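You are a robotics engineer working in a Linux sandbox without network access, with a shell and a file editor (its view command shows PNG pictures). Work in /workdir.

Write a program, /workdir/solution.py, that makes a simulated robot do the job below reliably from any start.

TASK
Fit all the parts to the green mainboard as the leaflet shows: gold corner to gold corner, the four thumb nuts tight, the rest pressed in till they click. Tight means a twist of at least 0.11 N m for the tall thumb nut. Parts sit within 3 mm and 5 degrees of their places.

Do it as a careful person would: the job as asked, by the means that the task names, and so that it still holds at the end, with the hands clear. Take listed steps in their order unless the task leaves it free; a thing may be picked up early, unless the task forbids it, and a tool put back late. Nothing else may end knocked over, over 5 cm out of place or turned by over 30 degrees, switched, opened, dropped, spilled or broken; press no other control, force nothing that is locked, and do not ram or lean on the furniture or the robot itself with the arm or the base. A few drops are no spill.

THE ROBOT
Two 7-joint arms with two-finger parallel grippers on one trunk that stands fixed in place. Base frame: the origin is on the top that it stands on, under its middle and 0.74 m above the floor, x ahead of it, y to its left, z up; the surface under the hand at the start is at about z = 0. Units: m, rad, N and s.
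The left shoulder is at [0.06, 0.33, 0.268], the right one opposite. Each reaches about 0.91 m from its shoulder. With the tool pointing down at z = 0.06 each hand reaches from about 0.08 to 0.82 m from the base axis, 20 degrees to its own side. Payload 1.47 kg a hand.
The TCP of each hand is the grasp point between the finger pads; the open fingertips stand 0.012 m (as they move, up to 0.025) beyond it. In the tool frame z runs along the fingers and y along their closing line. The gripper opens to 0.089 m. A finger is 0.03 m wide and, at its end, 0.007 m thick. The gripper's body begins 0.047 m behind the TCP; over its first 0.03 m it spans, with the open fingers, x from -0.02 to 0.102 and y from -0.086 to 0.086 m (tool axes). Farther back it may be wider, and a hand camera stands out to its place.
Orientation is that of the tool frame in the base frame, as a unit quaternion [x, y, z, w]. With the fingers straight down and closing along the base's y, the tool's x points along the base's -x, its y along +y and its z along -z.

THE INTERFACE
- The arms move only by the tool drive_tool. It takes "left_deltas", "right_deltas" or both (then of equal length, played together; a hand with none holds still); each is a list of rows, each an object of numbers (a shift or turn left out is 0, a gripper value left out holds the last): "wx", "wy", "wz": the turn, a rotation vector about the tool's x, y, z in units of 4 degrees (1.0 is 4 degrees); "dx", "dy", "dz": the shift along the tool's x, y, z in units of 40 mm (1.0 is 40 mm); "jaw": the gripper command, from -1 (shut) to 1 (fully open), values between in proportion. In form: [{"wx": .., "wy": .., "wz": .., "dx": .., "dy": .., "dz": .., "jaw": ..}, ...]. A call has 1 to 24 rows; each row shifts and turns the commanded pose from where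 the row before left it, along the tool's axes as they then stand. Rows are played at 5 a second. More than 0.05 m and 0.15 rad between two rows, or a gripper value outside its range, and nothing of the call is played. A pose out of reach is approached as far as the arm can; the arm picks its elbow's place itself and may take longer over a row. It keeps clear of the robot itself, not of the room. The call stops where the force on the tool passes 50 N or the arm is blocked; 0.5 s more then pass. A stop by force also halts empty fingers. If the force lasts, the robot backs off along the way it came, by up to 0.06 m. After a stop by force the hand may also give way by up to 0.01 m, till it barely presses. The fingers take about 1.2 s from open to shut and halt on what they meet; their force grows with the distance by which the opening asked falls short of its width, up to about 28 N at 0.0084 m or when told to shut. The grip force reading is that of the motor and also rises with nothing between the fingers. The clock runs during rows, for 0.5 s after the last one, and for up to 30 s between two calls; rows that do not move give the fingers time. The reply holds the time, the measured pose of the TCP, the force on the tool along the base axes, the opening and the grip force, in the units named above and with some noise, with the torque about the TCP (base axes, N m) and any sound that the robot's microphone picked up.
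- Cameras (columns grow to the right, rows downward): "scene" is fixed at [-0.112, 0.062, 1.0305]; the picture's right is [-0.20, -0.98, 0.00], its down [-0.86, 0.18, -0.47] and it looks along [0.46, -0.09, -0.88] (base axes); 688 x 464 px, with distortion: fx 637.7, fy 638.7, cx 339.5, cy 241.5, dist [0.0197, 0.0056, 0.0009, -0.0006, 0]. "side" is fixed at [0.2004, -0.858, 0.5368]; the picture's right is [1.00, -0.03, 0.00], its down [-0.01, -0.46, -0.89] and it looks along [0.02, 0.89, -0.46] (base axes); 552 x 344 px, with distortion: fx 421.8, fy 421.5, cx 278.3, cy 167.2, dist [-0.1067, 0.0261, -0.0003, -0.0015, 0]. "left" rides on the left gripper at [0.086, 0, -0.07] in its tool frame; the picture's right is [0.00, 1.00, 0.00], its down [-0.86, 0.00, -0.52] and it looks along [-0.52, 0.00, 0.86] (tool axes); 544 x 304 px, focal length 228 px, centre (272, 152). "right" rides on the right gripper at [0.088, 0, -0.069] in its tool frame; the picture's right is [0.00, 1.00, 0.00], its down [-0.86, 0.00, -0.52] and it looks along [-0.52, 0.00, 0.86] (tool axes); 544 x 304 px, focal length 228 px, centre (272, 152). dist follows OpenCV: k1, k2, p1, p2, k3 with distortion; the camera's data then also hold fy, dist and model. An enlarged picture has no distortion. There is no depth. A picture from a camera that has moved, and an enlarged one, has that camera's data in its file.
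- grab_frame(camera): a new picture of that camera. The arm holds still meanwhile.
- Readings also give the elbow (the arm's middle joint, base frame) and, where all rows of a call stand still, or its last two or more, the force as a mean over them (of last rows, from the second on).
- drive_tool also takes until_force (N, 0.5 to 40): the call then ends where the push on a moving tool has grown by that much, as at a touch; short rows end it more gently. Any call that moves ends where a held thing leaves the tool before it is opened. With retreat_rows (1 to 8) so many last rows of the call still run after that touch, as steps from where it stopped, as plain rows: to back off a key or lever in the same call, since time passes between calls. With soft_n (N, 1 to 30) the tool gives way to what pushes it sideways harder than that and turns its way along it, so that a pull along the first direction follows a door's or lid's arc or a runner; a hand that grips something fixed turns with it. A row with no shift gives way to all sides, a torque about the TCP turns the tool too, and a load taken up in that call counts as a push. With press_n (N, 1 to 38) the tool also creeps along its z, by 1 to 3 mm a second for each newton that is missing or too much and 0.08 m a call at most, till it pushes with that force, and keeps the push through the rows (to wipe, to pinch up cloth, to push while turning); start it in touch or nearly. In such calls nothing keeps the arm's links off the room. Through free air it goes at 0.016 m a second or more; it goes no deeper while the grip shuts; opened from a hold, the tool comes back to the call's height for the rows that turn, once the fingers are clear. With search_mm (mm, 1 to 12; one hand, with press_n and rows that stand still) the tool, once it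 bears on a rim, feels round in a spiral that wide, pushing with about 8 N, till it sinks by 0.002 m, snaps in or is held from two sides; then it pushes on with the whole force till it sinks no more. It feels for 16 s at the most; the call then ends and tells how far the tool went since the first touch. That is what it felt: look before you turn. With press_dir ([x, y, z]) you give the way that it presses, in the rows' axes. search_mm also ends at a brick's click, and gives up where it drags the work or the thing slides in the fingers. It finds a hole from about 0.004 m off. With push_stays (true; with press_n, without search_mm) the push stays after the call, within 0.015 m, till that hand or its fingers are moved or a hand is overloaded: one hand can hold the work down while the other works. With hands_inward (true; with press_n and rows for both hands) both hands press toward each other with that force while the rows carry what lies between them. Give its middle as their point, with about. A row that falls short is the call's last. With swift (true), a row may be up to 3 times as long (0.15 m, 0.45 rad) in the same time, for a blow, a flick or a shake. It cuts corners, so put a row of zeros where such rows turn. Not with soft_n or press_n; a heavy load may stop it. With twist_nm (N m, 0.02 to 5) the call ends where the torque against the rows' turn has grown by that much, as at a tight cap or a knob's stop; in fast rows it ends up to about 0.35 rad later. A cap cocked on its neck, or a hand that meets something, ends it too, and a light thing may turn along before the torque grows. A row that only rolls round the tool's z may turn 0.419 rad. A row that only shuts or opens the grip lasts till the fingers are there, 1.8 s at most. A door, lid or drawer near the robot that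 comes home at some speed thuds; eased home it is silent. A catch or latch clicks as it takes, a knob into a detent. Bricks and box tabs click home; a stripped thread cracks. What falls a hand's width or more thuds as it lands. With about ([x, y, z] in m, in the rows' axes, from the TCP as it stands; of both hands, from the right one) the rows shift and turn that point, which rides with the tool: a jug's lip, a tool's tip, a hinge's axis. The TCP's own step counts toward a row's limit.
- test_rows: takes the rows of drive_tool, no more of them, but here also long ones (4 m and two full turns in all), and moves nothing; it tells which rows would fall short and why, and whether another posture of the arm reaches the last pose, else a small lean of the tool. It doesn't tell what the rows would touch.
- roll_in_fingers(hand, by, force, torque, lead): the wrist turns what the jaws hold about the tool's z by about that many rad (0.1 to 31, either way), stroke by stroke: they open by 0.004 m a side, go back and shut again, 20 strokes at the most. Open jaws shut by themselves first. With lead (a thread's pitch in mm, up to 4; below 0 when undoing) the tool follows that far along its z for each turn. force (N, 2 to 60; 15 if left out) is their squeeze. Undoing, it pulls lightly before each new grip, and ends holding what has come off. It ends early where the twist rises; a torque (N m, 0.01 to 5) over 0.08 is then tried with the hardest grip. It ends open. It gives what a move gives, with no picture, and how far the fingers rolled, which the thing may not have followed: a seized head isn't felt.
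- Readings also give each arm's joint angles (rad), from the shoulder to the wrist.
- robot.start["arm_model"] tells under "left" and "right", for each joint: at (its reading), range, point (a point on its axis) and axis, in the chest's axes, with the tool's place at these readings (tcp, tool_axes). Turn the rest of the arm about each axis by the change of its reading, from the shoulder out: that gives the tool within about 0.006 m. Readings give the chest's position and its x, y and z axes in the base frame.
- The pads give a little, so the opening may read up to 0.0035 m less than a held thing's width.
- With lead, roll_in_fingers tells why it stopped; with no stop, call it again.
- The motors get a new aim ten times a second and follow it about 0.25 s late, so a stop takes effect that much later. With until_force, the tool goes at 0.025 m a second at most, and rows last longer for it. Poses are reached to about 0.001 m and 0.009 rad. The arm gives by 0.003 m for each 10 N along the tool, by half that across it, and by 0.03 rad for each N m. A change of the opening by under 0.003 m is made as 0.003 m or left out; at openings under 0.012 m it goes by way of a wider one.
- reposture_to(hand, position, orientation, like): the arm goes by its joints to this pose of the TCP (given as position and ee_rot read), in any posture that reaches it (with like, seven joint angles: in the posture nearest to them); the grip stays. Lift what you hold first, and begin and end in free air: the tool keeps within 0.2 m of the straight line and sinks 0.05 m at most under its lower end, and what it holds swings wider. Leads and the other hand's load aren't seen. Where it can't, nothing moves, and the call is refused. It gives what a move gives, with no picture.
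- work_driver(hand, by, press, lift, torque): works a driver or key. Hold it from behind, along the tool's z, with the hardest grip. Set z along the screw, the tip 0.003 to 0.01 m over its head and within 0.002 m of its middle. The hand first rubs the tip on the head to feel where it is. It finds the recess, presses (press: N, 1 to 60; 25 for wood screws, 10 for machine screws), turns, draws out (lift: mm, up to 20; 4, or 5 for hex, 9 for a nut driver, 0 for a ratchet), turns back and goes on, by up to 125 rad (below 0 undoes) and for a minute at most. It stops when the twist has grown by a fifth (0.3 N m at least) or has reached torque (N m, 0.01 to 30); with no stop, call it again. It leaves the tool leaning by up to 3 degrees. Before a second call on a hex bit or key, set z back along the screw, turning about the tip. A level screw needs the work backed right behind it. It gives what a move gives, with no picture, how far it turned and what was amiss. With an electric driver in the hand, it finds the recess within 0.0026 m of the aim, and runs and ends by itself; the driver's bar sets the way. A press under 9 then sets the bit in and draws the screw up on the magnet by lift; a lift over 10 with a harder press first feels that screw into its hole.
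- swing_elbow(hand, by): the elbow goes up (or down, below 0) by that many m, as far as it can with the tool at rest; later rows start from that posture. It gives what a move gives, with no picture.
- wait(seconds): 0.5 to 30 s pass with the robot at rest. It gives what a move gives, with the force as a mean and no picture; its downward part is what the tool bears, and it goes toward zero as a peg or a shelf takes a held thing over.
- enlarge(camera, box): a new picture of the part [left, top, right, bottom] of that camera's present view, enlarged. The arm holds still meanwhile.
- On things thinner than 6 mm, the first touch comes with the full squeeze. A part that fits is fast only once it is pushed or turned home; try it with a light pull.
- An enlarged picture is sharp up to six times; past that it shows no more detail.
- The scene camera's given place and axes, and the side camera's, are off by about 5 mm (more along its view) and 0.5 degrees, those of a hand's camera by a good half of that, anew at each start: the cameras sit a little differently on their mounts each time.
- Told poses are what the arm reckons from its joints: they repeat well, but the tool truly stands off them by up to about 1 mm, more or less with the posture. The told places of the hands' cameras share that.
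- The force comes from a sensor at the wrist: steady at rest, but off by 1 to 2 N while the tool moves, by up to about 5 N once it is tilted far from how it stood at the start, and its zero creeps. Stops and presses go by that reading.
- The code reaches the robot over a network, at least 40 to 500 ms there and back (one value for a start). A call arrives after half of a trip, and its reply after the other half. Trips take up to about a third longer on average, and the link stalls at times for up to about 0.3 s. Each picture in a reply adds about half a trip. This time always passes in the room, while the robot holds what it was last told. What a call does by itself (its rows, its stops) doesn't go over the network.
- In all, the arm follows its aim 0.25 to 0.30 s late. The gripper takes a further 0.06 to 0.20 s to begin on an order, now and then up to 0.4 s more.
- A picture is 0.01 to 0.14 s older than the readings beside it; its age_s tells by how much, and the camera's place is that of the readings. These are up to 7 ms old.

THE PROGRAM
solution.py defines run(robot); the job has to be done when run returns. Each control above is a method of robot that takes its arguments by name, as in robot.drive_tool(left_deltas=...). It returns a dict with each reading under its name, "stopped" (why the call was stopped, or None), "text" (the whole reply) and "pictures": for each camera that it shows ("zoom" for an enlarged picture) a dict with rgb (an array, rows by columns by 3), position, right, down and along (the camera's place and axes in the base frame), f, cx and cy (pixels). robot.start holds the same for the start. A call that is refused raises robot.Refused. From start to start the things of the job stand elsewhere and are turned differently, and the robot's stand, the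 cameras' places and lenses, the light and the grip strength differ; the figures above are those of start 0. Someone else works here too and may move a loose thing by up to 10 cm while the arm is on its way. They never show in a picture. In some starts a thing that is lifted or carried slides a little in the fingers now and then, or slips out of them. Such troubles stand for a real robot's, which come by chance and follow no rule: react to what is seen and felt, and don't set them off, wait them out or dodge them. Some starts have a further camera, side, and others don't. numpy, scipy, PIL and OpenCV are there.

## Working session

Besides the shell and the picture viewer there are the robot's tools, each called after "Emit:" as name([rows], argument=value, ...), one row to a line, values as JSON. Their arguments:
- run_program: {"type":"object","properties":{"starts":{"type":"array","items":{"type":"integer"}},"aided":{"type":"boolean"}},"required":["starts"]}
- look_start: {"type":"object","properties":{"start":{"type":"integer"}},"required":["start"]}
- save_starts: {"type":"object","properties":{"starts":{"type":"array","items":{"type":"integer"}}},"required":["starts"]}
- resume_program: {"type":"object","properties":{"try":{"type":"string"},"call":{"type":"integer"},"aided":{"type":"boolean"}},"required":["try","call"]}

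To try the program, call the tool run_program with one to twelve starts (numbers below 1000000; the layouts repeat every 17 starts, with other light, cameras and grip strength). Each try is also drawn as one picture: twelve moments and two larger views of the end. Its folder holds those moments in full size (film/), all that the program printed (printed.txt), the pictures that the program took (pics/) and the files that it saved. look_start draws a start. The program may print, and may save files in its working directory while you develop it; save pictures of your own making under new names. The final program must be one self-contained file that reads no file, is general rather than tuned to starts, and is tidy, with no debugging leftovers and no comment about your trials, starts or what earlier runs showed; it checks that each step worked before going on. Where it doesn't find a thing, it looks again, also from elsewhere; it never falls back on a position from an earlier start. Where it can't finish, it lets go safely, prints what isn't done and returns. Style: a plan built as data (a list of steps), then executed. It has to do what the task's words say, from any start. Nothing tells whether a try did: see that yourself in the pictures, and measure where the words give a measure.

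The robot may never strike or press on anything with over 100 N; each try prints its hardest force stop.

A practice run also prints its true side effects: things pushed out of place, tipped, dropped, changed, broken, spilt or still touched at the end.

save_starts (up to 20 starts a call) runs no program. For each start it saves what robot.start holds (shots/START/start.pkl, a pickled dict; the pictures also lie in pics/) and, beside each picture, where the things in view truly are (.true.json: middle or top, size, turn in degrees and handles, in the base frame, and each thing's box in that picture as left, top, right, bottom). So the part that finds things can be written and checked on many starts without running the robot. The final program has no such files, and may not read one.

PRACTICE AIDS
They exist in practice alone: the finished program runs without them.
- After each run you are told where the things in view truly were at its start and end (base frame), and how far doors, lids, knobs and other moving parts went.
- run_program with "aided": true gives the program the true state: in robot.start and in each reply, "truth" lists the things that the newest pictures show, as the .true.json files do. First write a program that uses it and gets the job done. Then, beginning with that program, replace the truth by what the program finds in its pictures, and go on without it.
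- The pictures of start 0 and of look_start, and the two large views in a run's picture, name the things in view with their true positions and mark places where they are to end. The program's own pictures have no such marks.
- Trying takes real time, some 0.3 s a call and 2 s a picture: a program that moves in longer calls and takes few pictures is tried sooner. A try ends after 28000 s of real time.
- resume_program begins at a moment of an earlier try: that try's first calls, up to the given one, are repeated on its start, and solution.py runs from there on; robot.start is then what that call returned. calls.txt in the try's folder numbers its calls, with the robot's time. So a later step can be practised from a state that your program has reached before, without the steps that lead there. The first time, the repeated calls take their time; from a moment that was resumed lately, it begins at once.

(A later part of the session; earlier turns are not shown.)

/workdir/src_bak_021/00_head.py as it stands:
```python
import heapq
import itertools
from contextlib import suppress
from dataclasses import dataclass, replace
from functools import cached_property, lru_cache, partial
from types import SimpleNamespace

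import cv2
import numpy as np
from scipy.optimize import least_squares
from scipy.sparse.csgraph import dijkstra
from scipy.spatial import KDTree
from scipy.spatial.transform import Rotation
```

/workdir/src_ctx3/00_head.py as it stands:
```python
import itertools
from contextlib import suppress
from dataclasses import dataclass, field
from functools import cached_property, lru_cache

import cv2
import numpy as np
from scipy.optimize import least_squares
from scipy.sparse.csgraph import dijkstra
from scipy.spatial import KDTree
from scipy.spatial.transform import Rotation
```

View /workdir/v/a.png

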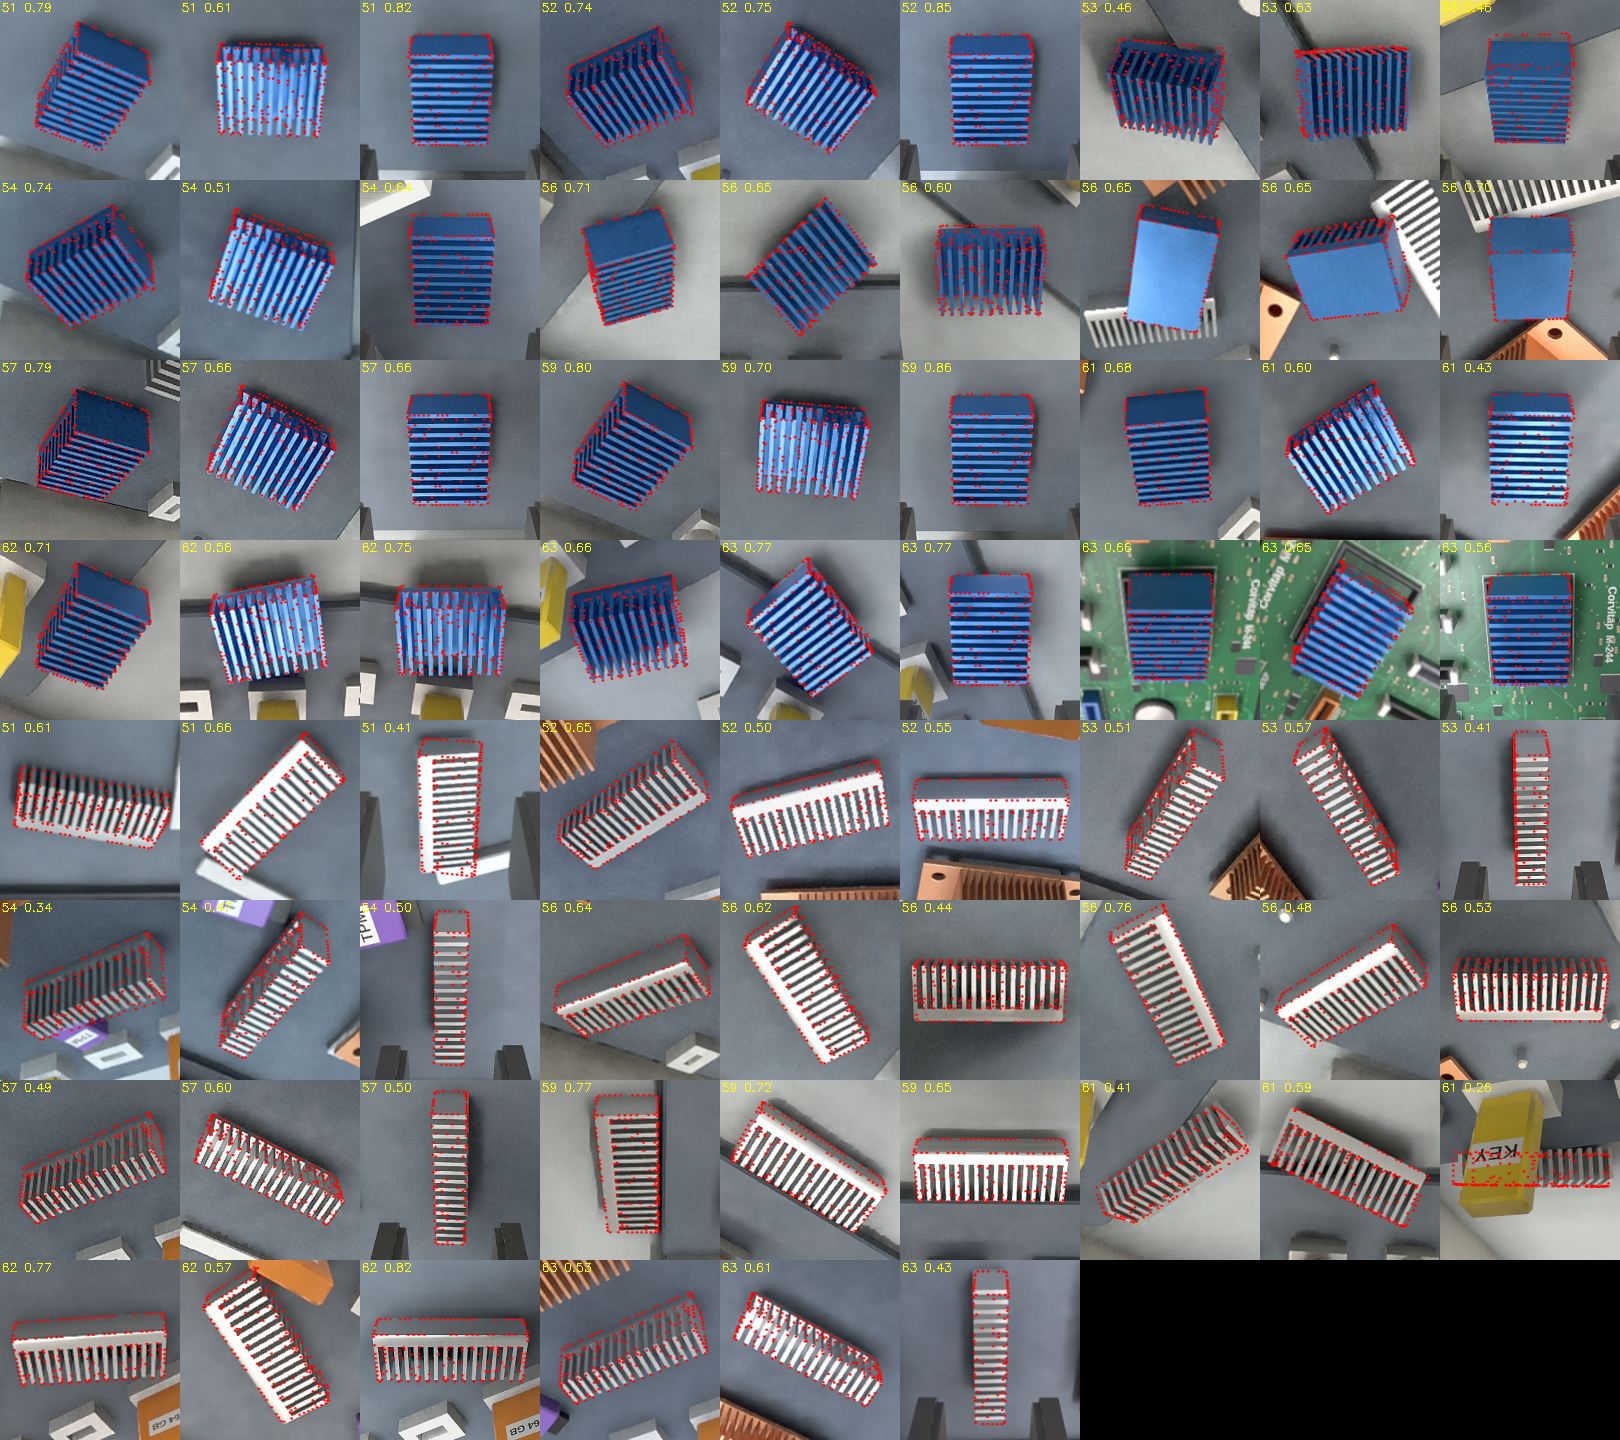

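```bash
cd /workdir; ls; wc -l src/*; cat src/00_head.py src/10_geometry.py
```

```text
audit.py
ba.py
build.py
cal.pkl
cal14.pkl
d_beep.py
d_board.py
d_cu.py
d_fix.py
d_key.py
d_parts.py
dev
dims.py
ed.py
fake.py
geo.py
go.sh
lg.sh
lib.py
log.txt
mont.py
mounts.pkl
pics
runs
shots
show.py
solution.py
src
src_bak_019
src_bak_021
src_ctx3
start0
t_all.py
t_balls.py
t_beep.py
t_board.py
t_cal.py
t_cand.py
t_col.py
t_dry.py
t_dry2.py
t_env.py
t_ep.py
t_events.py
t_fk.py
t_g.py
t_grip.py
t_lab.py
t_leaf.py
t_m.py
t_merit.py
t_ov.py
t_pin.py
t_plan.py
t_push.py
t_route.py
t_scan.py
t_scanv.py
t_sink.py
t_tr.py
t_v.py
truth.py
v
views.py
    14 src/00_head.py
   339 src/10_geometry.py
   129 src/20_arm.py
   292 src/30_vision.py
   243 src/40_models.py
   402 src/50_hands.py
    70 src/60_looking.py
   103 src/62_survey.py
   241 src/64_finding.py
   319 src/70_grasps.py
   235 src/80_handling.py
   216 src/85_fitting.py
    80 src/90_run.py
  2683 total
import heapq
import itertools
import re
from contextlib import suppress
from dataclasses import dataclass, replace
from functools import cached_property, lru_cache, partial
from types import SimpleNamespace

import cv2
import numpy as np
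from scipy.optimize import least_squares
from scipy.sparse.csgraph import dijkstra
from scipy.spatial import KDTree
from scipy.spatial.transform import Rotation
# ---------------------------------------------------------------------------
# Geometry. Lengths are in mm throughout; poses are 4 x 4 matrices.
# ---------------------------------------------------------------------------

X, Y, Z = np.eye(3)
THIN = float(__import__("os").environ.get("THIN", 2))


def pose(R=None, p=(0, 0, 0)):
    T = np.eye(4)
    if R is not None:
        T[:3, :3] = R
    T[:3, 3] = p
    return T


def shift(x=0.0, y=0.0, z=0.0):
    return pose(None, (x, y, z))


def rotation(axis, degrees):
    return Rotation.from_rotvec(np.radians(degrees) * np.asarray(axis, float)).as_matrix()


def turn(axis, degrees):
    return pose(rotation(axis, degrees))


def inverse(T):
    return pose(T[:3, :3].T, -T[:3, :3].T @ T[:3, 3])


def apply(T, points):
    return np.asarray(points, float) @ T[:3, :3].T + T[:3, 3]


def step_pose(v):
    """The pose of a shift v[:3] and a rotation vector v[3:]."""
    return pose(Rotation.from_rotvec(v[3:6]).as_matrix(), v[:3])


def rotvec(R):
    return Rotation.from_matrix(R).as_rotvec()


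def angle_between(A, B):
    return np.degrees(np.linalg.norm(rotvec(A[:3, :3].T @ B[:3, :3])))


def distance(A, B):
    return np.linalg.norm(A[:3, 3] - B[:3, 3])


def dot(a, b):
    return np.einsum("...i,...i", a, b)


def length(v):
    return np.sqrt(dot(v, v))


def unit(v):
    v = np.asarray(v, float)
    return v / (length(v)[..., None] + 1e-12)


def lattice(*ticks):
    return np.stack(np.meshgrid(*ticks), -1).reshape(-1, len(ticks))


def bounds_of(points, margin):
    columns = np.ascontiguousarray(points.reshape(-1, 3).T)
    return columns.min(1) - margin, columns.max(1) + margin


def shuffled(values):
    return np.random.default_rng(0).permutation(values)


def box(x0, x1, y0, y1, z0, z1, colour=""):
    return (x0, x1, y0, y1, z0, z1, colour, False)


def block(x, y, wide, deep, z0, z1, colour=""):
    return box(x - wide / 2, x + wide / 2, y - deep / 2, y + deep / 2, z0, z1, colour)


def rod(x, y, diameter, z0, z1, colour=""):
    return block(x, y, diameter, diameter, z0, z1, colour)[:-1] + (True,)


def frame(x, y, wide, deep, wall, z0, z1, colour):
    """Four walls round an opening."""
    a, b = (wide - wall) / 2, (deep - wall) / 2
    return ([block(x + s * a, y, wall, deep, z0, z1, colour) for s in (-1, 1)]
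            + [block(x, y + s * b, wide, wall, z0, z1, colour) for s in (-1, 1)])


class Shape:
    """A union of boxes and upright rods, with sample points along its edges.

    A finned shape is a box with a plain underside, in which the fins count less than its outline.
    """

    def __init__(self, solids, step=2.0, finned=False):
        self.solids = list(solids)
        bounds = np.array([s[:6] for s in solids], float).reshape(-1, 3, 2)
        self.mid = bounds.mean(2)
        self.half = (bounds[:, :, 1] - bounds[:, :, 0]) / 2
        self.colour = np.array([s[6] for s in solids])
        self.round = np.array([s[7] for s in solids])
        self.low, self.high = bounds[:, :, 0].min(0), bounds[:, :, 1].max(0)
        self.centre, self.extent = (self.low + self.high) / 2, self.high - self.low
        self.radius = length(self.extent) / 2
        self.step, self.finned = step, finned

    def distances(self, points, which=slice(None)):
        """Signed distance of each point from each solid."""
        x, y, z = (np.abs(points[..., i, None] - self.mid[which, i]) for i in range(3))
        is_round = self.round[which]
        if is_round.any():
            x, y = np.where(is_round, np.sqrt(x * x + y * y), x), np.where(is_round, -1e3, y)
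        x, y, z = (d - half for d, half in zip((x, y, z), self.half[which].T))
        outside = np.sqrt(sum(np.maximum(d, 0) ** 2 for d in (x, y, z)))
        return outside + np.minimum(np.maximum(np.maximum(x, y), z), 0)

    def distance(self, points):
        return self.distances(points).min(-1)

    def hides(self, points, eye):
        """Whether the shape stands between each point and the eye."""
        if not len(points):
            return np.zeros(0, bool)
        middle = points.mean(0)
        sight, towards = eye - middle, self.mid - middle
        aside = towards - np.clip(towards @ sight / (sight @ sight), 0, 1)[:, None] * sight
        k = length(aside) < length(self.half) + length(points - middle).max()
        if not k.any():
            return np.zeros(len(points), bool)
        half, is_round = self.half[k], self.round[k]
        o = points[:, None] - self.mid[k]
        d = (eye - points + 1e-9)[:, None]
        enter, leave = np.zeros(o.shape[:2]), np.ones(o.shape[:2])
        for i in range(3):
            a, b = (-half[:, i] - o[..., i]) / d[..., i], (half[:, i] - o[..., i]) / d[..., i]
            enter, leave = np.maximum(enter, np.minimum(a, b)), np.minimum(leave, np.maximum(a, b))
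        if is_round.any():
            o, d = o[:, is_round, :2], d[..., :2]
            dd, od = dot(d, d), dot(o, d)
            root = np.sqrt(np.maximum(od ** 2 - dd * (dot(o, o) - half[is_round, 0] ** 2), 0))
            enter[:, is_round] = np.maximum(enter[:, is_round], (-od - root) / dd)
            leave[:, is_round] = np.minimum(leave[:, is_round], (-od + root) / dd)
        return (leave > enter).any(1)

    def _along(self, extent):
        n = max(1, int(round(extent / self.step)))
        return (np.arange(n) + 0.5) / n * 2 - 1

    @cached_property
    def edges(self):
        """Points on the edges in random order, with both face normals and a way out.

        Where like edges crowd together, as on fins, they are sampled more thinly.
        """
        rows = []
        for k, half in enumerate(self.half):
            if self.round[k]:
                a = np.pi * self._along(max(2 * np.pi * half[0], 10 * self.step))
                rows += [(k, r + s * Z, r, s * Z) for s in (-1, 1)
                         for r in np.outer(np.cos(a), X) + np.outer(np.sin(a), Y)]
                continue
            for i, (t, m, n) in enumerate(((X, Y, Z), (Y, Z, X), (Z, X, Y))):
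                if 2 * half[i] > 0.45 * self.step:
                    rows += [(k, u * t + a * m + b * n, a * m, b * n) for a in (-1, 1)
                             for b in (-1, 1) for u in self._along(2 * half[i])]
        k, u, m, n = (np.array(column) for column in zip(*rows))
        points = self.mid[k] + self.half[k] * u
        alike = self.colour[k][:, None] == self.colour
        beside = [self.distances(points + 0.12 * s * (m - n)) < 0 for s in (1, -1)]
        buried = self.distance(points + 0.12 * (m + n)) < 0
        filled = [b.any(1) for b in beside]
        seam = ((beside[0] | beside[1]) & alike).any(1) & (filled[0] ^ filled[1]) & ~buried
        keep = np.flatnonzero(~seam & ~(buried & filled[0] & filled[1]))
        lines = np.c_[points, 99 * np.abs(np.cross(m, n)), 99 * (m + n)][keep]
        crowd = KDTree(lines).query_ball_point(lines, 9, return_length=True) * self.step / 18
        if self.finned:
            on_sides = np.abs(points[keep] - self.centre) > self.extent / 2 - 0.05
            crowd = np.where(on_sides.sum(1) > 1, 1, THIN * crowd)
        keep = shuffled(keep[shuffled(len(keep)) * crowd < 1.3 * len(keep)])
        out = np.where(buried[:, None], np.where(filled[0][:, None], n - m, m - n), m + n)
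        return points[keep], np.cross(m, n)[keep], out[keep], m[keep], n[keep]

    def outline(self, eye, most):
        """About that many edge points seen from eye, with their directions and weights."""
        points, tangent, out, m, n = (column[:2 * most] for column in self.edges)
        sight = unit(eye - points)
        facing = np.minimum(dot(m, sight), dot(n, sight))
        columns = [(points, tangent, out, np.where(facing < 0, 1.0, np.minimum(3 * facing, 0.6)))]
        for j in np.flatnonzero(self.round & (self.half[:, 2] > 0.3)):
            v = (eye - self.mid[j])[:2]
            spread = np.arccos(min(1.0, self.half[j, 0] / (np.hypot(*v) + 1e-9)))
            heights = self._along(2 * self.half[j, 2] * len(points) / len(self.edges[0]))
            a = np.repeat(np.arctan2(v[1], v[0]) + np.array([-spread, spread]), len(heights))
            r = np.stack([np.cos(a), np.sin(a), 0 * a], 1)
            up = np.outer(np.r_[heights, heights], Z)
            columns.append((self.mid[j] + self.half[j] * (r + up), 0 * r + Z, r, np.ones(len(r))))
        points, tangent, out, weight = (np.concatenate(column) for column in zip(*columns))
        seen = ~self.hides(points + 0.06 * out, eye)
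        return points[seen], tangent[seen], weight[seen]

    def bulk(self, eye):
        """How large the shape looks from eye, as a weight of about 1."""
        faces = np.prod(self.extent) / self.extent
        return (faces @ np.abs(unit(eye - self.centre)) / np.linalg.norm(faces)) ** 0.3

    def patches(self, eye, most):
        """Up to that many surface points seen from eye, with their colours and weights."""
        points, colours, normals = (column[:4 * most] for column in self.skin)
        facing = dot(normals, unit(eye - points))
        seen = np.flatnonzero(facing > 0.15)
        seen = seen[~self.hides(points[seen] + 0.05 * normals[seen], eye)][:most]
        return points[seen], colours[seen], facing[seen]

    @cached_property
    def skin(self):
        """Points on the surface with their colours and normals, the rare colours early."""
        rows = []
        for k, (mid, half) in enumerate(zip(self.mid, self.half)):
            ticks = [h * self._along(2 * h) for h in half]
            for i, axis in enumerate((X, Y, Z)):
                for s in (-1, 1):
                    face = ticks[:i] + [[s * half[i]]] + ticks[i + 1:]
                    p = lattice(*face)
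                    normal = np.tile(s * axis, (len(p), 1))
                    if self.round[k]:
                        p[:, :2] = unit(p[:, :2]) * np.abs(p[:, :2]).max(1, keepdims=True)
                        normal = normal if i == 2 else unit(p * [1, 1, 0])
                    rows.append((mid + p, np.full(len(p), k), normal))
        points, k, normals = (np.concatenate(column) for column in zip(*rows))
        colours = self.colour[k]
        outer = np.flatnonzero((self.nearness(points + 0.03 * normals, 1) > 0) & (colours != ""))
        _, group, counts = np.unique(colours[outer], return_inverse=True, return_counts=True)
        outer = outer[np.argsort(shuffled(len(outer)) * np.sqrt(counts[group]))]
        return points[outer], colours[outer], normals[outer]

    @cached_property
    def wire(self):
        """Points along the edges of all solids, corners included."""
        points = []
        for mid, half, is_round in zip(self.mid, self.half, self.round):
            step = max(3.0, min(half.min() / 2, half.max() / 8, 15))
            ticks = [np.linspace(-h, h, 1 + int(np.ceil(2 * h / step))) for h in half]
            if is_round:
                a = np.linspace(0, 2 * np.pi, 12, endpoint=False)
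                points += [mid + np.stack([half[0] * np.cos(a), half[0] * np.sin(a), 0 * a + z], 1)
                           for z in ticks[2]]
                continue
            for i in range(3):
                lines = [t if j == i else t[[0, -1]] for j, t in enumerate(ticks)]
                points.append(mid + lattice(*lines))
        return np.unique(np.concatenate(points).round(2), axis=0)

    @cached_property
    def balls(self):
        """Rows of centre and radius: spheres that cover the shape."""
        rows = []
        for mid, half in zip(self.mid, self.half):
            n = np.ceil(half / max(17, half.min()) - 1e-6).astype(int)
            cells = lattice(*[((np.arange(k) + 0.5) / k * 2 - 1) * h for k, h in zip(n, half)])
            rows += [(*(mid + c), 0.9 * np.linalg.norm(half / n)) for c in cells]
        return np.array(rows)

    def nearness(self, points, enough):
        """Each point's distance from the shape, told only up to enough."""
        result = np.array(np.broadcast_to(enough, points.shape[:-1]), float)
        x, y, z = (np.abs(points[..., i] - self.centre[i]) - self.extent[i] / 2 for i in range(3))
        near = (x < result) & (y < result) & (z < result)
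        if near.any():
            p, best = points[near], result[near]
            low, high = bounds_of(p, best.max())
            which = np.flatnonzero(((self.mid + self.half > low)
                                    & (self.mid - self.half < high)).all(1))
            for chunk in np.array_split(which, 1 + len(which) * len(p) // 100000):
                if len(chunk):
                    best = np.minimum(best, self.distances(p, chunk).min(-1))
            result[near] = best
        return result


def gap(shape, T, things, enough=3.0):
    """The distance of the shape at T from the nearest of the posed shapes, up to enough."""
    for other, P in things:
        M = inverse(P) @ T
        if (length(apply(M, shape.centre) - other.centre) < shape.radius + other.radius + enough
                and other.distance(apply(M, shape.balls[:, :3])).min() < shape.balls[:, 3].max() + 5 + enough):
            enough = min(other.nearness(apply(M, shape.wire), enough).min(),
                         shape.nearness(apply(inverse(M), other.wire), enough).min())
    return enough


def nearness(points, things, enough):
    """Each point's distance from the nearest of the posed shapes, up to enough."""
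    result = np.array(np.broadcast_to(enough, points.shape[:-1]), float)
    low, high = bounds_of(points, np.max(enough))
    for shape, T in things:
        centre = apply(T, shape.centre)
        if length(centre - np.clip(centre, low, high)) < shape.radius:
            result = shape.nearness(apply(inverse(T), points), result)
    return result


def best_first(options):
    """Pursue the options, always the cheapest so far.

    An option yields ever higher bounds on its cost, and at last a result that has a cost.
    So does this.
    """
    heap = [(0.0, n, option) for n, option in enumerate(options)]
    while heap:
        cost, n, option = heapq.heappop(heap)
        if hasattr(option, "cost"):
            yield option
            return
        yield cost
        outcome = next(option, np.inf)
        if hasattr(outcome, "cost"):
            heapq.heappush(heap, (outcome.cost, n, outcome))
        elif outcome < np.inf:
            heapq.heappush(heap, (max(cost, outcome), n, option))


def choose(options, limit=16.0):
    """The cheapest result that the options lead to, or None."""
    for outcome in best_first(options):
        if hasattr(outcome, "cost"):
            return outcome
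        if outcome > limit:
            break
    return None
```

```bash
cd /workdir; cat src/20_arm.py src/30_vision.py
```

```text
# ---------------------------------------------------------------------------
# The arms and grippers
# ---------------------------------------------------------------------------

SIDES = ("left", "right")
SHOULDER = {"left": np.array([60.0, 330, 268]), "right": np.array([60.0, -330, 268])}
JOINT_SIGN = {"left": np.array([-1.0, 1, -1, -1, -1, 1, -1]),
              "right": np.array([1.0, 1, 1, -1, 1, 1, 1])}
JOINT_ZERO = np.array([0, 0, 0, np.pi, 0, 0, 0])
JOINT_LOW = np.array([-3.054, -1.0, -3.054, -0.052, -3.054, -1.658, -3.054])
JOINT_HIGH = np.array([3.054, 2.059, 3.054, 3.159, 3.054, 3.106, 3.054])
LINKS = ((0, 0, 0), (0, -1, 0), (0, 1, 293), (52.5, 1, 0), (77.5, 1, 342.5), (0, 1, 0),
         (76, -1, 246.8))
TWISTS = {k: turn(X, 90 * k) for k in (-1, 0, 1)}

# Spheres round the right arm: link, centre in that link's frame, radius. The left is its mirror image.
ARM_BALLS = np.array([
    (1, 0, 0, 0, 68), (1, 0, 0, 68, 60), (1, 0, -80, 60, 62), (2, 0, 0, -145, 60),
    (2, 5, 0, -72, 62), (3, 0, 0, -25, 58), (3, 0, 0, 60, 58), (3, 35, -55, 70, 58),
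    (3, 70, -110, 35, 58), (3, 77, -170, 0, 52), (4, 0, 42, -118, 50), (4, 0, 66, -50, 52),
    (5, 0, 0, 38, 50), (5, 0, 0, -38, 50), (5, 76, 5, 0, 54), (5, 76, 60, 0, 46)], float)
BALL_LINKS, BALL_RADII = ARM_BALLS[:, 0].astype(int), ARM_BALLS[:, 4]
BALL_CENTRES = {"right": ARM_BALLS[:, 1:4],
                "left": ARM_BALLS[:, 1:4] * np.where(BALL_LINKS[:, None] % 2, [1, 1, -1], [1, -1, 1])}
UPPER_ARM, FOREARM, WRIST = slice(0, 5), slice(3, None), slice(12, None)

# The robot's standing parts: the post on its swivel, and the two columns.
TRUNK = Shape(
    [rod(0, 0, 98, 0, 40), block(0, 0, 76, 76, 40, 92), box(-120, 69, -26, 26, 90, 118),
     box(-160, 20, -22, 22, 118, 700)]
    + [rod(60, y, diameter, 0, top) for y in (-330, 330)
       for diameter, top in ((128, 14), (106, 190))])

# The robot keeps its tools out of this room round its standing parts.
KEEP_OUT = Shape([rod(0, 0, 144, 0, 110)] + [rod(60, y, 154, 0, 215) for y in (-330, 330)])

# The hand camera in the tool's frame, as its maker gives it.
LENS = pose(np.array([[0, 1, 0], [-0.8566, 0, -0.516], [-0.516, 0, 0.8566]]).T, (87, 0, -70))
FULL_OPENING = 89.0
PAD_HALF = 16.0


def tip(width):
    """How far the fingertips stand beyond the TCP at this opening."""
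    return np.sqrt(55 ** 2 - (width / 2 - 9) ** 2) - 30


@lru_cache(None)
def _fingers(width):
    w, t = width / 2, tip(width)
    finger = [(PAD_HALF, w, w + 7, t - 41, t), (8, w + 7, w + 13.5, t - 56, t - 8),
              (14, w + 6, w + 30, t - 66, t - 43), (14, w + 20, w + 50, t - 82, t - 56)]
    return Shape([box(-x, x, *sorted((s * y0, s * y1)), z0, z1)
                  for x, y0, y1, z0, z1 in finger for s in (-1, 1)])


@lru_cache(None)
def _gripper(width):
    return Shape(_fingers(width).solids + [
        box(-27, 27, -51, 51, -75, -46), box(-36, 36, -51, 51, -150, -75),
        box(-56, -33, -17, 17, -120, -80), box(75, 108, -15, 15, -98, -65),
        box(35, 85, -7, 7, -128, -92), rod(0, 0, 78, -190, -150)])


def fingers(width):
    """The shape of the two fingers in the tool's frame."""
    return _fingers(round(float(np.clip(width, 0, FULL_OPENING)) * 2) / 2)


def gripper(width):
    """The whole gripper's shape in the tool's frame."""
    return _gripper(round(float(np.clip(width, 0, FULL_OPENING)) * 2) / 2)


def link_poses(side, joints):
    """The frames of the seven links; the last is the tool's."""
    angles = np.asarray(joints) * JOINT_SIGN[side] + JOINT_ZERO
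    T, frames = pose(None, SHOULDER[side]), []
    for i, (a, twist, d) in enumerate(LINKS):
        M = np.zeros(angles.shape[:-1] + (4, 4))
        M[..., 0, 0] = M[..., 1, 1] = np.cos(angles[..., i])
        M[..., 1, 0] = np.sin(angles[..., i])
        M[..., 0, 1] = -M[..., 1, 0]
        M[..., 2:, 2:] = [[1, d], [0, 1]]
        T = T @ TWISTS[twist] @ shift(a) @ M
        frames.append(T)
    return np.stack(frames, -3)


def postures(side, T, last=np.linspace(-2.9, 2.9, 90), margin=0.15):
    """Sets of joint angles that bring the tool to T, for these angles of the last joint."""
    R = T[:3, :3]
    (_, _, upper), (a3, _, _), (a4, _, fore), _, (a6, _, tool) = LINKS[2:]
    c7 = last * JOINT_SIGN[side][6]
    s, c = np.sin(c7)[:, None], np.cos(c7)[:, None]
    x6, z6 = c * R[:, 0] - s * R[:, 1], -s * R[:, 0] - c * R[:, 1]
    v = T[:3, 3] - tool * R[:, 2] - a6 * x6 - SHOULDER[side]
    l1, l2 = np.hypot(upper, a3), np.hypot(a4, fore)
    found = []
    with np.errstate(invalid="ignore"):
        c4 = (np.arctan2(a3 * fore + upper * a4, a3 * a4 - upper * fore)
              - np.arccos((dot(v, v) - l1 ** 2 - l2 ** 2) / (2 * l1 * l2)))
        s4, k4 = np.sin(c4)[:, None], np.cos(c4)[:, None]
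        across, along = a4 + a3 * k4 + upper * s4, fore + a3 * s4 - upper * k4
        flat = v - dot(v, z6)[:, None] * z6
        share = along / np.linalg.norm(flat, axis=1, keepdims=True)
        for wrist in (1, -1):
            z5 = share * unit(flat) + wrist * np.sqrt(1 - share ** 2) * np.cross(z6, unit(flat))
            x4 = (v - along * z5) / across
            z4 = np.cross(z5, x4)
            x3, z3 = k4 * x4 + s4 * z5, s4 * x4 - k4 * z5
            c5 = np.arctan2(dot(z6, x4), -dot(z6, z4))
            x5 = np.cos(c5)[:, None] * x4 + np.sin(c5)[:, None] * z4
            c6 = np.arctan2(dot(x6, z5), dot(x6, x5))
            for g in (1, -1):
                found.append(np.stack([
                    np.arctan2(g * z3[:, 1], g * z3[:, 0]), g * np.arccos(z3[:, 2]),
                    np.arctan2(g * np.cross(z3, x3)[:, 2], -g * x3[:, 2]), c4, c5, c6, c7], 1))
        q = (np.vstack(found) - JOINT_ZERO) * JOINT_SIGN[side]
        return q[((q > JOINT_LOW + margin) & (q < JOINT_HIGH - margin)).all(1)]


def strain(joints):
    """How awkward each posture is: near a limit, twisted, stretched or with the wrist straight."""
    room = np.minimum(joints - JOINT_LOW, JOINT_HIGH - joints)
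    q = np.moveaxis(joints, -1, 0)
    return (4 * (np.maximum(0.55 - room, 0) ** 2).sum(-1) + 0.25 * q[2] ** 2 + 0.06 * q[4] ** 2
            + 0.02 * q[6] ** 2 + 2.5 * np.clip(0.45 - q[5], 0, 1) + 1.5 * np.maximum(0.9 - q[3], 0)
            + np.maximum(np.abs(q[1]) - 0.7, 0) + np.maximum(np.abs(q[0]) - 1.9, 0))
# ---------------------------------------------------------------------------
# Pictures, and fitting solid models to them
# ---------------------------------------------------------------------------

# For each colour: its hue and the tolerance on that, then its range of saturation and of brightness.
COLOURS = {
    "red": (357, 16, 0.42, 1.1, 0.06, 1.1), "orange": (24, 9, 0.45, 1.1, 0.20, 1.1),
    "copper": (21, 16, 0.22, 1.1, 0.08, 1.1), "gold": (40, 14, 0.26, 1.1, 0.13, 1.1),
    "yellow": (49, 9, 0.42, 1.1, 0.20, 1.1), "green": (135, 35, 0.20, 1.1, 0.06, 1.1),
    "blue": (218, 16, 0.46, 1.1, 0.06, 1.1), "purple": (263, 20, 0.31, 1.1, 0.12, 1.1),
    "white": (0, 360, -0.1, 0.22, 0.34, 1.1), "metal": (0, 360, -0.1, 0.24, 0.16, 1.1),
    "black": (0, 360, -0.1, 1.1, -0.1, 0.29)}
SQUARE = np.ones((3, 3), np.uint8)


def likeness(hsv, colour):
    """How well each pixel agrees with the named colour, from 0 to 1."""
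    hue, tolerance, dull, vivid, dark, bright = COLOURS[colour]
    h, s, v = np.moveaxis(hsv, -1, 0)
    margins = ((tolerance - np.abs((h - hue + 180) % 360 - 180)) / 8, (s - dull) / 0.12,
               (vivid - s) / 0.12, (v - dark) / 0.1, (bright - v) / 0.1)
    return np.clip(0.5 + np.minimum.reduce(margins), 0, 1)


def slopes(rgb, blur):
    """The colour gradients of a picture, scaled so that its grain stays under about 1."""
    tone = cv2.GaussianBlur((rgb.astype(np.float32) / 255) ** 0.75, (0, 0), blur)
    gx, gy = cv2.Sobel(tone, -1, 1, 0), cv2.Sobel(tone, -1, 0, 1)
    size = np.sqrt(dot(gx[::3, ::3], gx[::3, ::3]) + dot(gy[::3, ::3], gy[::3, ::3]))
    grain = 2.2 * np.percentile(np.r_[size[size > 0], 0], 30) + 0.012
    return gx / grain, gy / grain


def sample(image, pixels):
    pixels = pixels.astype(np.float32)
    return cv2.remap(image, pixels[..., 0], pixels[..., 1], cv2.INTER_LINEAR)


def hidden(points, eye, things):
    """Whether any of the posed shapes stands between each point and the eye."""
    result, middle = np.zeros(len(points), bool), points.mean(0)
    if things:
        sight = eye - middle
        towards = np.array([T[:3, :3] @ shape.centre + T[:3, 3] for shape, T in things]) - middle
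        aside = towards - np.clip(towards @ sight / (sight @ sight), 0, 1)[:, None] * sight
        for (shape, T), room in zip(things, length(aside) - length(points - middle).max()):
            if room < shape.radius:
                result |= shape.hides((points - T[:3, 3]) @ T[:3, :3], (eye - T[:3, 3]) @ T[:3, :3])
    return result


class View:
    """A picture without distortion; T is its camera's pose (x right, y down, z ahead)."""

    def __init__(self, rgb, T, f, cx, cy):
        self.rgb, self.T, self.f, self.c = np.ascontiguousarray(rgb), T, f, np.array([cx, cy])
        self.size = np.array(rgb.shape[1::-1])
        self.screens = []

    @property
    def eye(self):
        return self.T[:3, 3]

    @cached_property
    def slopes(self):
        return slopes(self.rgb, 1.1)

    @cached_property
    def hsv(self):
        return cv2.cvtColor(cv2.GaussianBlur(self.rgb.astype(np.float32) / 255, (0, 0), 1.0),
                            cv2.COLOR_RGB2HSV)

    def project(self, points):
        q = (points - self.eye) @ self.T[:3, :3]
        return self.c + self.f * q[..., :2] / np.maximum(q[..., 2:], 1.0)

    def cast(self, points, z):
        """Where the lines of sight through the points meet the level z."""
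        rays = points - self.eye
        return self.eye + rays * ((z - self.eye[2]) / rays[..., 2:])

    def scale(self, point):
        """Pixels for each mm at that point."""
        return self.f / max((point - self.eye) @ self.T[:3, 2], 1.0)

    def shows(self, points, others=()):
        """Whether each point is in the picture, and not behind a gripper or one of the others."""
        uv = self.project(points)
        seen = ((uv > 3) & (uv < self.size - 4)).all(-1)
        if seen.any():
            lifted = (points + 1.5 * unit(self.eye - points))[seen]
            seen[seen] = ~hidden(lifted, self.eye, (*self.screens, *others))
        return seen

    def looks(self, points, colour):
        """How well the picture agrees with the colour at each point."""
        columns, rows = np.clip(self.project(points), 0, self.size - 1).round().astype(int).T
        return likeness(self.hsv[rows, columns], colour)

    def edge_strength(self, pixels, normals):
        """How strong an edge with these normals is at these pixels (n by m by 2)."""
        gx, gy = (sample(g, pixels) for g in self.slopes)
        nx, ny = normals.astype(np.float32).T[:, :, None, None]
        across, along = gx * nx + gy * ny, gy * nx - gx * ny
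        return length(across) - 1.2 * length(along)


class Tracing:
    """The edges of a shape that a picture should show, and where it does show edges."""

    def __init__(self, view, shape, T, others, most):
        local, tangent, weight = shape.outline(apply(inverse(T), view.eye), most)
        points = apply(T, local)
        self.view, self.scale = view, view.scale(apply(T, shape.centre))
        along = view.project(apply(T, local + tangent)) - view.project(points)
        weight = weight * np.minimum(length(along) / self.scale, 1)
        keep = view.shows(points, others) & (weight > 0.1)
        self.local, self.tangent, self.weight = local[keep], tangent[keep], weight[keep]
        self.whole = weight.sum() + 1e-9

    def match(self, T, reach):
        """For each point the best edge within reach: its offset, quality and plane of sight."""
        view, sigma = self.view, max(reach * self.scale, 1.5)
        if not len(self.local):
            return np.zeros(0), np.zeros(0), np.zeros((0, 3))
        uv = view.project(apply(T, self.local))
        along = unit(view.project(apply(T, self.local + self.tangent)) - uv)
        normal = along[:, ::-1] * [-1, 1]
        stride = max(1.0, sigma / 6)
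        n = int(np.ceil(2.2 * sigma / stride))
        steps = np.arange(-n, n + 1) * stride
        line = uv[:, None] + steps[:, None] * normal[:, None]
        g = sum(view.edge_strength(line + s * along[:, None], normal) for s in (-1.5, 1.5)) / 2
        inner = g[:, 1:-1]
        peak = (inner >= g[:, :-2]) & (inner > g[:, 2:]) & (inner > 0.7)
        worth = peak * np.sqrt(np.clip(inner, 0, 30)) * np.exp(-0.5 * (steps[1:-1] / sigma) ** 2)
        rows, best = np.arange(len(g)), worth.argmax(1) + 1
        a, b, c = g[rows, best - 1], g[rows, best], g[rows, best + 1]
        between = np.clip(0.5 * (a - c) / np.minimum(a - 2 * b + c, -1e-6), -0.5, 0.5)
        offset = steps[best] + stride * between
        quality = peak[rows, best - 1] * np.clip((b - 0.4) / 2.0, 0, 1)
        planes = unit(np.c_[view.f * normal, dot(view.c - uv, normal) - offset])
        return offset, quality, planes @ view.T[:3, :3].T

    def agreement(self, T):
        """The weighted number of points that lie on an edge."""
        offset, quality, _ = self.match(T, 0.5)
        near = np.exp(-0.5 * (offset / max(0.5 * self.scale, 1.1)) ** 2)
        return (self.weight * quality * near).sum()


def fit(shape, T, views, spread, reaches=(2.0, 1.2, 0.7, 0.4), others=(), pivot=None, most=260):
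    """Move the shape from T till its edges lie on those of the pictures.

    Spread is how far it is likely to be off, in mm and degrees, along the pivot's axes.
    """
    pivot = pose(None, apply(T, shape.centre)) if pivot is None else pivot
    from_pivot, axes = inverse(pivot) @ T, pivot[:3, :3]
    stiffness = 1 / (np.asarray(spread) * np.repeat([1, np.pi / 180], 3)) ** 2
    v, traced = np.zeros(6), np.full(6, np.inf)
    for reach in reaches:
        if np.abs((v - traced) * np.repeat([1, 50], 3)).max() > 3:
            tracings, traced = [Tracing(view, shape, T, others, most) for view in views], v
        matches = [tracing.match(T, reach) for tracing in tracings]
        for _ in range(2):
            H, g = np.diag(stiffness), stiffness * v
            for t, (_, quality, planes) in zip(tracings, matches):
                points = apply(T, t.local)
                miss = dot(points - t.view.eye, planes)
                J = np.c_[planes @ axes, np.cross(points - apply(pivot, v[:3]), planes) @ axes]
                noise = max(0.2, 0.5 / t.scale)
                w = 40 * t.weight * quality / t.whole / noise ** 2 / (1 + (2 * miss / reach) ** 2)
                H, g = H + (J.T * w) @ J, g + (J.T * w) @ miss
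            v = v - np.linalg.solve(H, g)
            T = pivot @ step_pose(v) @ from_pivot
    return T


def roughness(shape, T, view, others):
    """The share of a finned shape's plain underside on which the picture shows edges."""
    if not shape.finned or unit(apply(inverse(T), view.eye))[2] > -0.3:
        return 0.0
    points = apply(T, lattice(np.linspace(-0.4, 0.4, 17), (-0.2, 0, 0.2), [0]) * shape.extent)
    gx, gy = (sample(g, view.project(points)[None])[0] for g in view.slopes)
    return (np.clip(np.hypot(length(gx), length(gy)) - 1.5, 0, 1) * view.shows(points, others)).mean()


def judge(shape, T, views, others=()):
    """How well the pictures bear out the shape at T: by edges, by colours, and the share seen."""
    edges, colours, seen = np.zeros(2), np.zeros(2), 0.0
    for view in views:
        tracing = Tracing(view, shape, T, others, 300)
        edges += tracing.agreement(T), tracing.weight.sum() * (1 + roughness(shape, T, view, others))
        seen += tracing.weight.sum() / tracing.whole / len(views)
        points, names, weight = shape.patches(apply(inverse(T), view.eye), 150)
        points = apply(T, points)
        weight = weight * view.shows(points, others)
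        for name in set(names):
            k = names == name
            colours += weight[k] @ view.looks(points[k], name), weight[k].sum()
    return edges[0] / (edges[1] + 1), colours[0] / (colours[1] + 0.5), seen


def merit(shape, T, views, others=()):
    """The judgement as one number: 0 for nothing there, 1 for a perfect match.

    A pose that would explain only a small patch of the pictures counts for less.
    """
    edges, colours, seen = judge(shape, T, views, others)
    bulk = np.mean([shape.bulk(apply(inverse(T), view.eye)) for view in views])
    return edges * np.sqrt(colours) * min(1.0, seen / 0.6) * bulk


class Chart:
    """A picture redrawn on a level square, for trying a shape at all its cells at once."""

    def __init__(self, view, centre, half, pitch):
        self.view, self.centre, self.pitch = view, np.asarray(centre, float), pitch
        self.middle = int(half / pitch)
        x, y = np.meshgrid(*[np.arange(-self.middle, self.middle + 1) * pitch] * 2)
        grid = self.centre + np.stack([x, y, 0 * x], -1)
        blur = 0.4 * pitch * view.scale(self.centre) + 0.1
        rgb = sample(cv2.GaussianBlur(view.rgb, (0, 0), blur), view.project(grid))
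        self.hsv = cv2.cvtColor(rgb.astype(np.float32) / 255, cv2.COLOR_RGB2HSV)
        gx, gy = slopes(rgb, 0.6)
        xx, xy, yy = dot(gx, gx), dot(gx, gy), dot(gy, gy)
        size = np.sqrt(xx + yy)
        self.angle = np.arctan2(2 * xy, xx - yy) / 2
        self.strength = np.clip((size - 1) / 4, 0, 1) * (size > 0.8 * cv2.dilate(size, SQUARE))
        self.ground = view.cast(grid[::2, ::2], 0)
        self.shown = np.ones(self.ground.shape[:2], bool)
        self.cover([])

    def cover(self, things):
        """Leave out what these things hide."""
        self.shown &= self.view.shows(self.ground, things)
        self.open = cv2.erode(cv2.resize(self.shown.astype(np.uint8), self.angle.shape), SQUARE)
        self.layers = {}
        return self

    def cells(self, points):
        flat = self.view.cast(points, self.centre[2]) - self.centre
        return np.round(np.clip(flat[:, :2] / self.pitch, -9999, 9999)).astype(np.int32)

    def layer(self, key):
        """The evidence at each cell for a colour, or for an edge in one of eight directions."""
        if key not in self.layers:
            if key in COLOURS:
                layer = np.where(self.open, likeness(self.hsv, key), 0.2) - 0.5
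            else:
                along = np.maximum(np.cos(2 * self.angle - key * np.pi / 4), 0) ** 2
                along = (along * self.strength * self.open).astype(np.float32)
                wide = cv2.dilate(along, SQUARE)
                layer = 0.3 * along + 0.7 * wide - 0.5 * cv2.blur(wide, (11, 11))
            self.layers[key] = layer.astype(np.float32)
        return self.layers[key]

    def total(self, cells, keys, weights):
        """For each cell, the weighted sum of the keyed layers at these offsets from it."""
        n = len(self.open)
        result = np.zeros((n, n), np.float32)
        weights = weights / (weights.sum() + 1e-9)
        for (x, y), key, w in zip(cells.tolist(), keys.tolist(), weights.tolist()):
            if max(abs(x), abs(y)) < n:
                to = result[max(-y, 0):n - max(y, 0), max(-x, 0):n - max(x, 0)]
                layer = self.layer(key)[max(y, 0):n + min(y, 0), max(x, 0):n + min(x, 0)]
                cv2.scaleAdd(layer, w, to, to)
        return result

    def places(self, shape, T, count=1, detail=70):
        """Slide the shape over the level from T; the scores and poses of its best places."""
        eye, level = apply(inverse(T), self.view.eye), self.centre[2]
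        local, tangent, weight = shape.outline(eye, detail)
        a, b = (self.view.cast(apply(T, p), level) for p in (local, local + tangent))
        across = np.round(np.arctan2((b - a)[:, 0], (a - b)[:, 1]) * 8 / np.pi).astype(int) % 8
        weight = weight * np.minimum(length(b - a), 1)
        score = self.total(self.cells(a), across, weight)
        points, names, weight = shape.patches(eye, detail // 2)
        score += 0.5 * self.total(self.cells(apply(T, points)), names, weight)
        score *= shape.bulk(eye)
        depth = (apply(T, shape.centre) - self.view.eye)[2] / (level - self.view.eye[2])
        found = []
        for _ in range(count):
            _, best, _, cell = cv2.minMaxLoc(score)
            found.append((best, shift(*(np.array(cell) - self.middle) * self.pitch * depth) @ T))
            cv2.circle(score, cell, int(0.3 * shape.radius / self.pitch), -1, -1)
        return found

    def search(self, shape, poses, count=1, detail=70):
        """The best places for all of the poses, the best first."""
        return sorted((place for T in poses for place in self.places(shape, T, count, detail)),
                      key=lambda place: -place[0])
```

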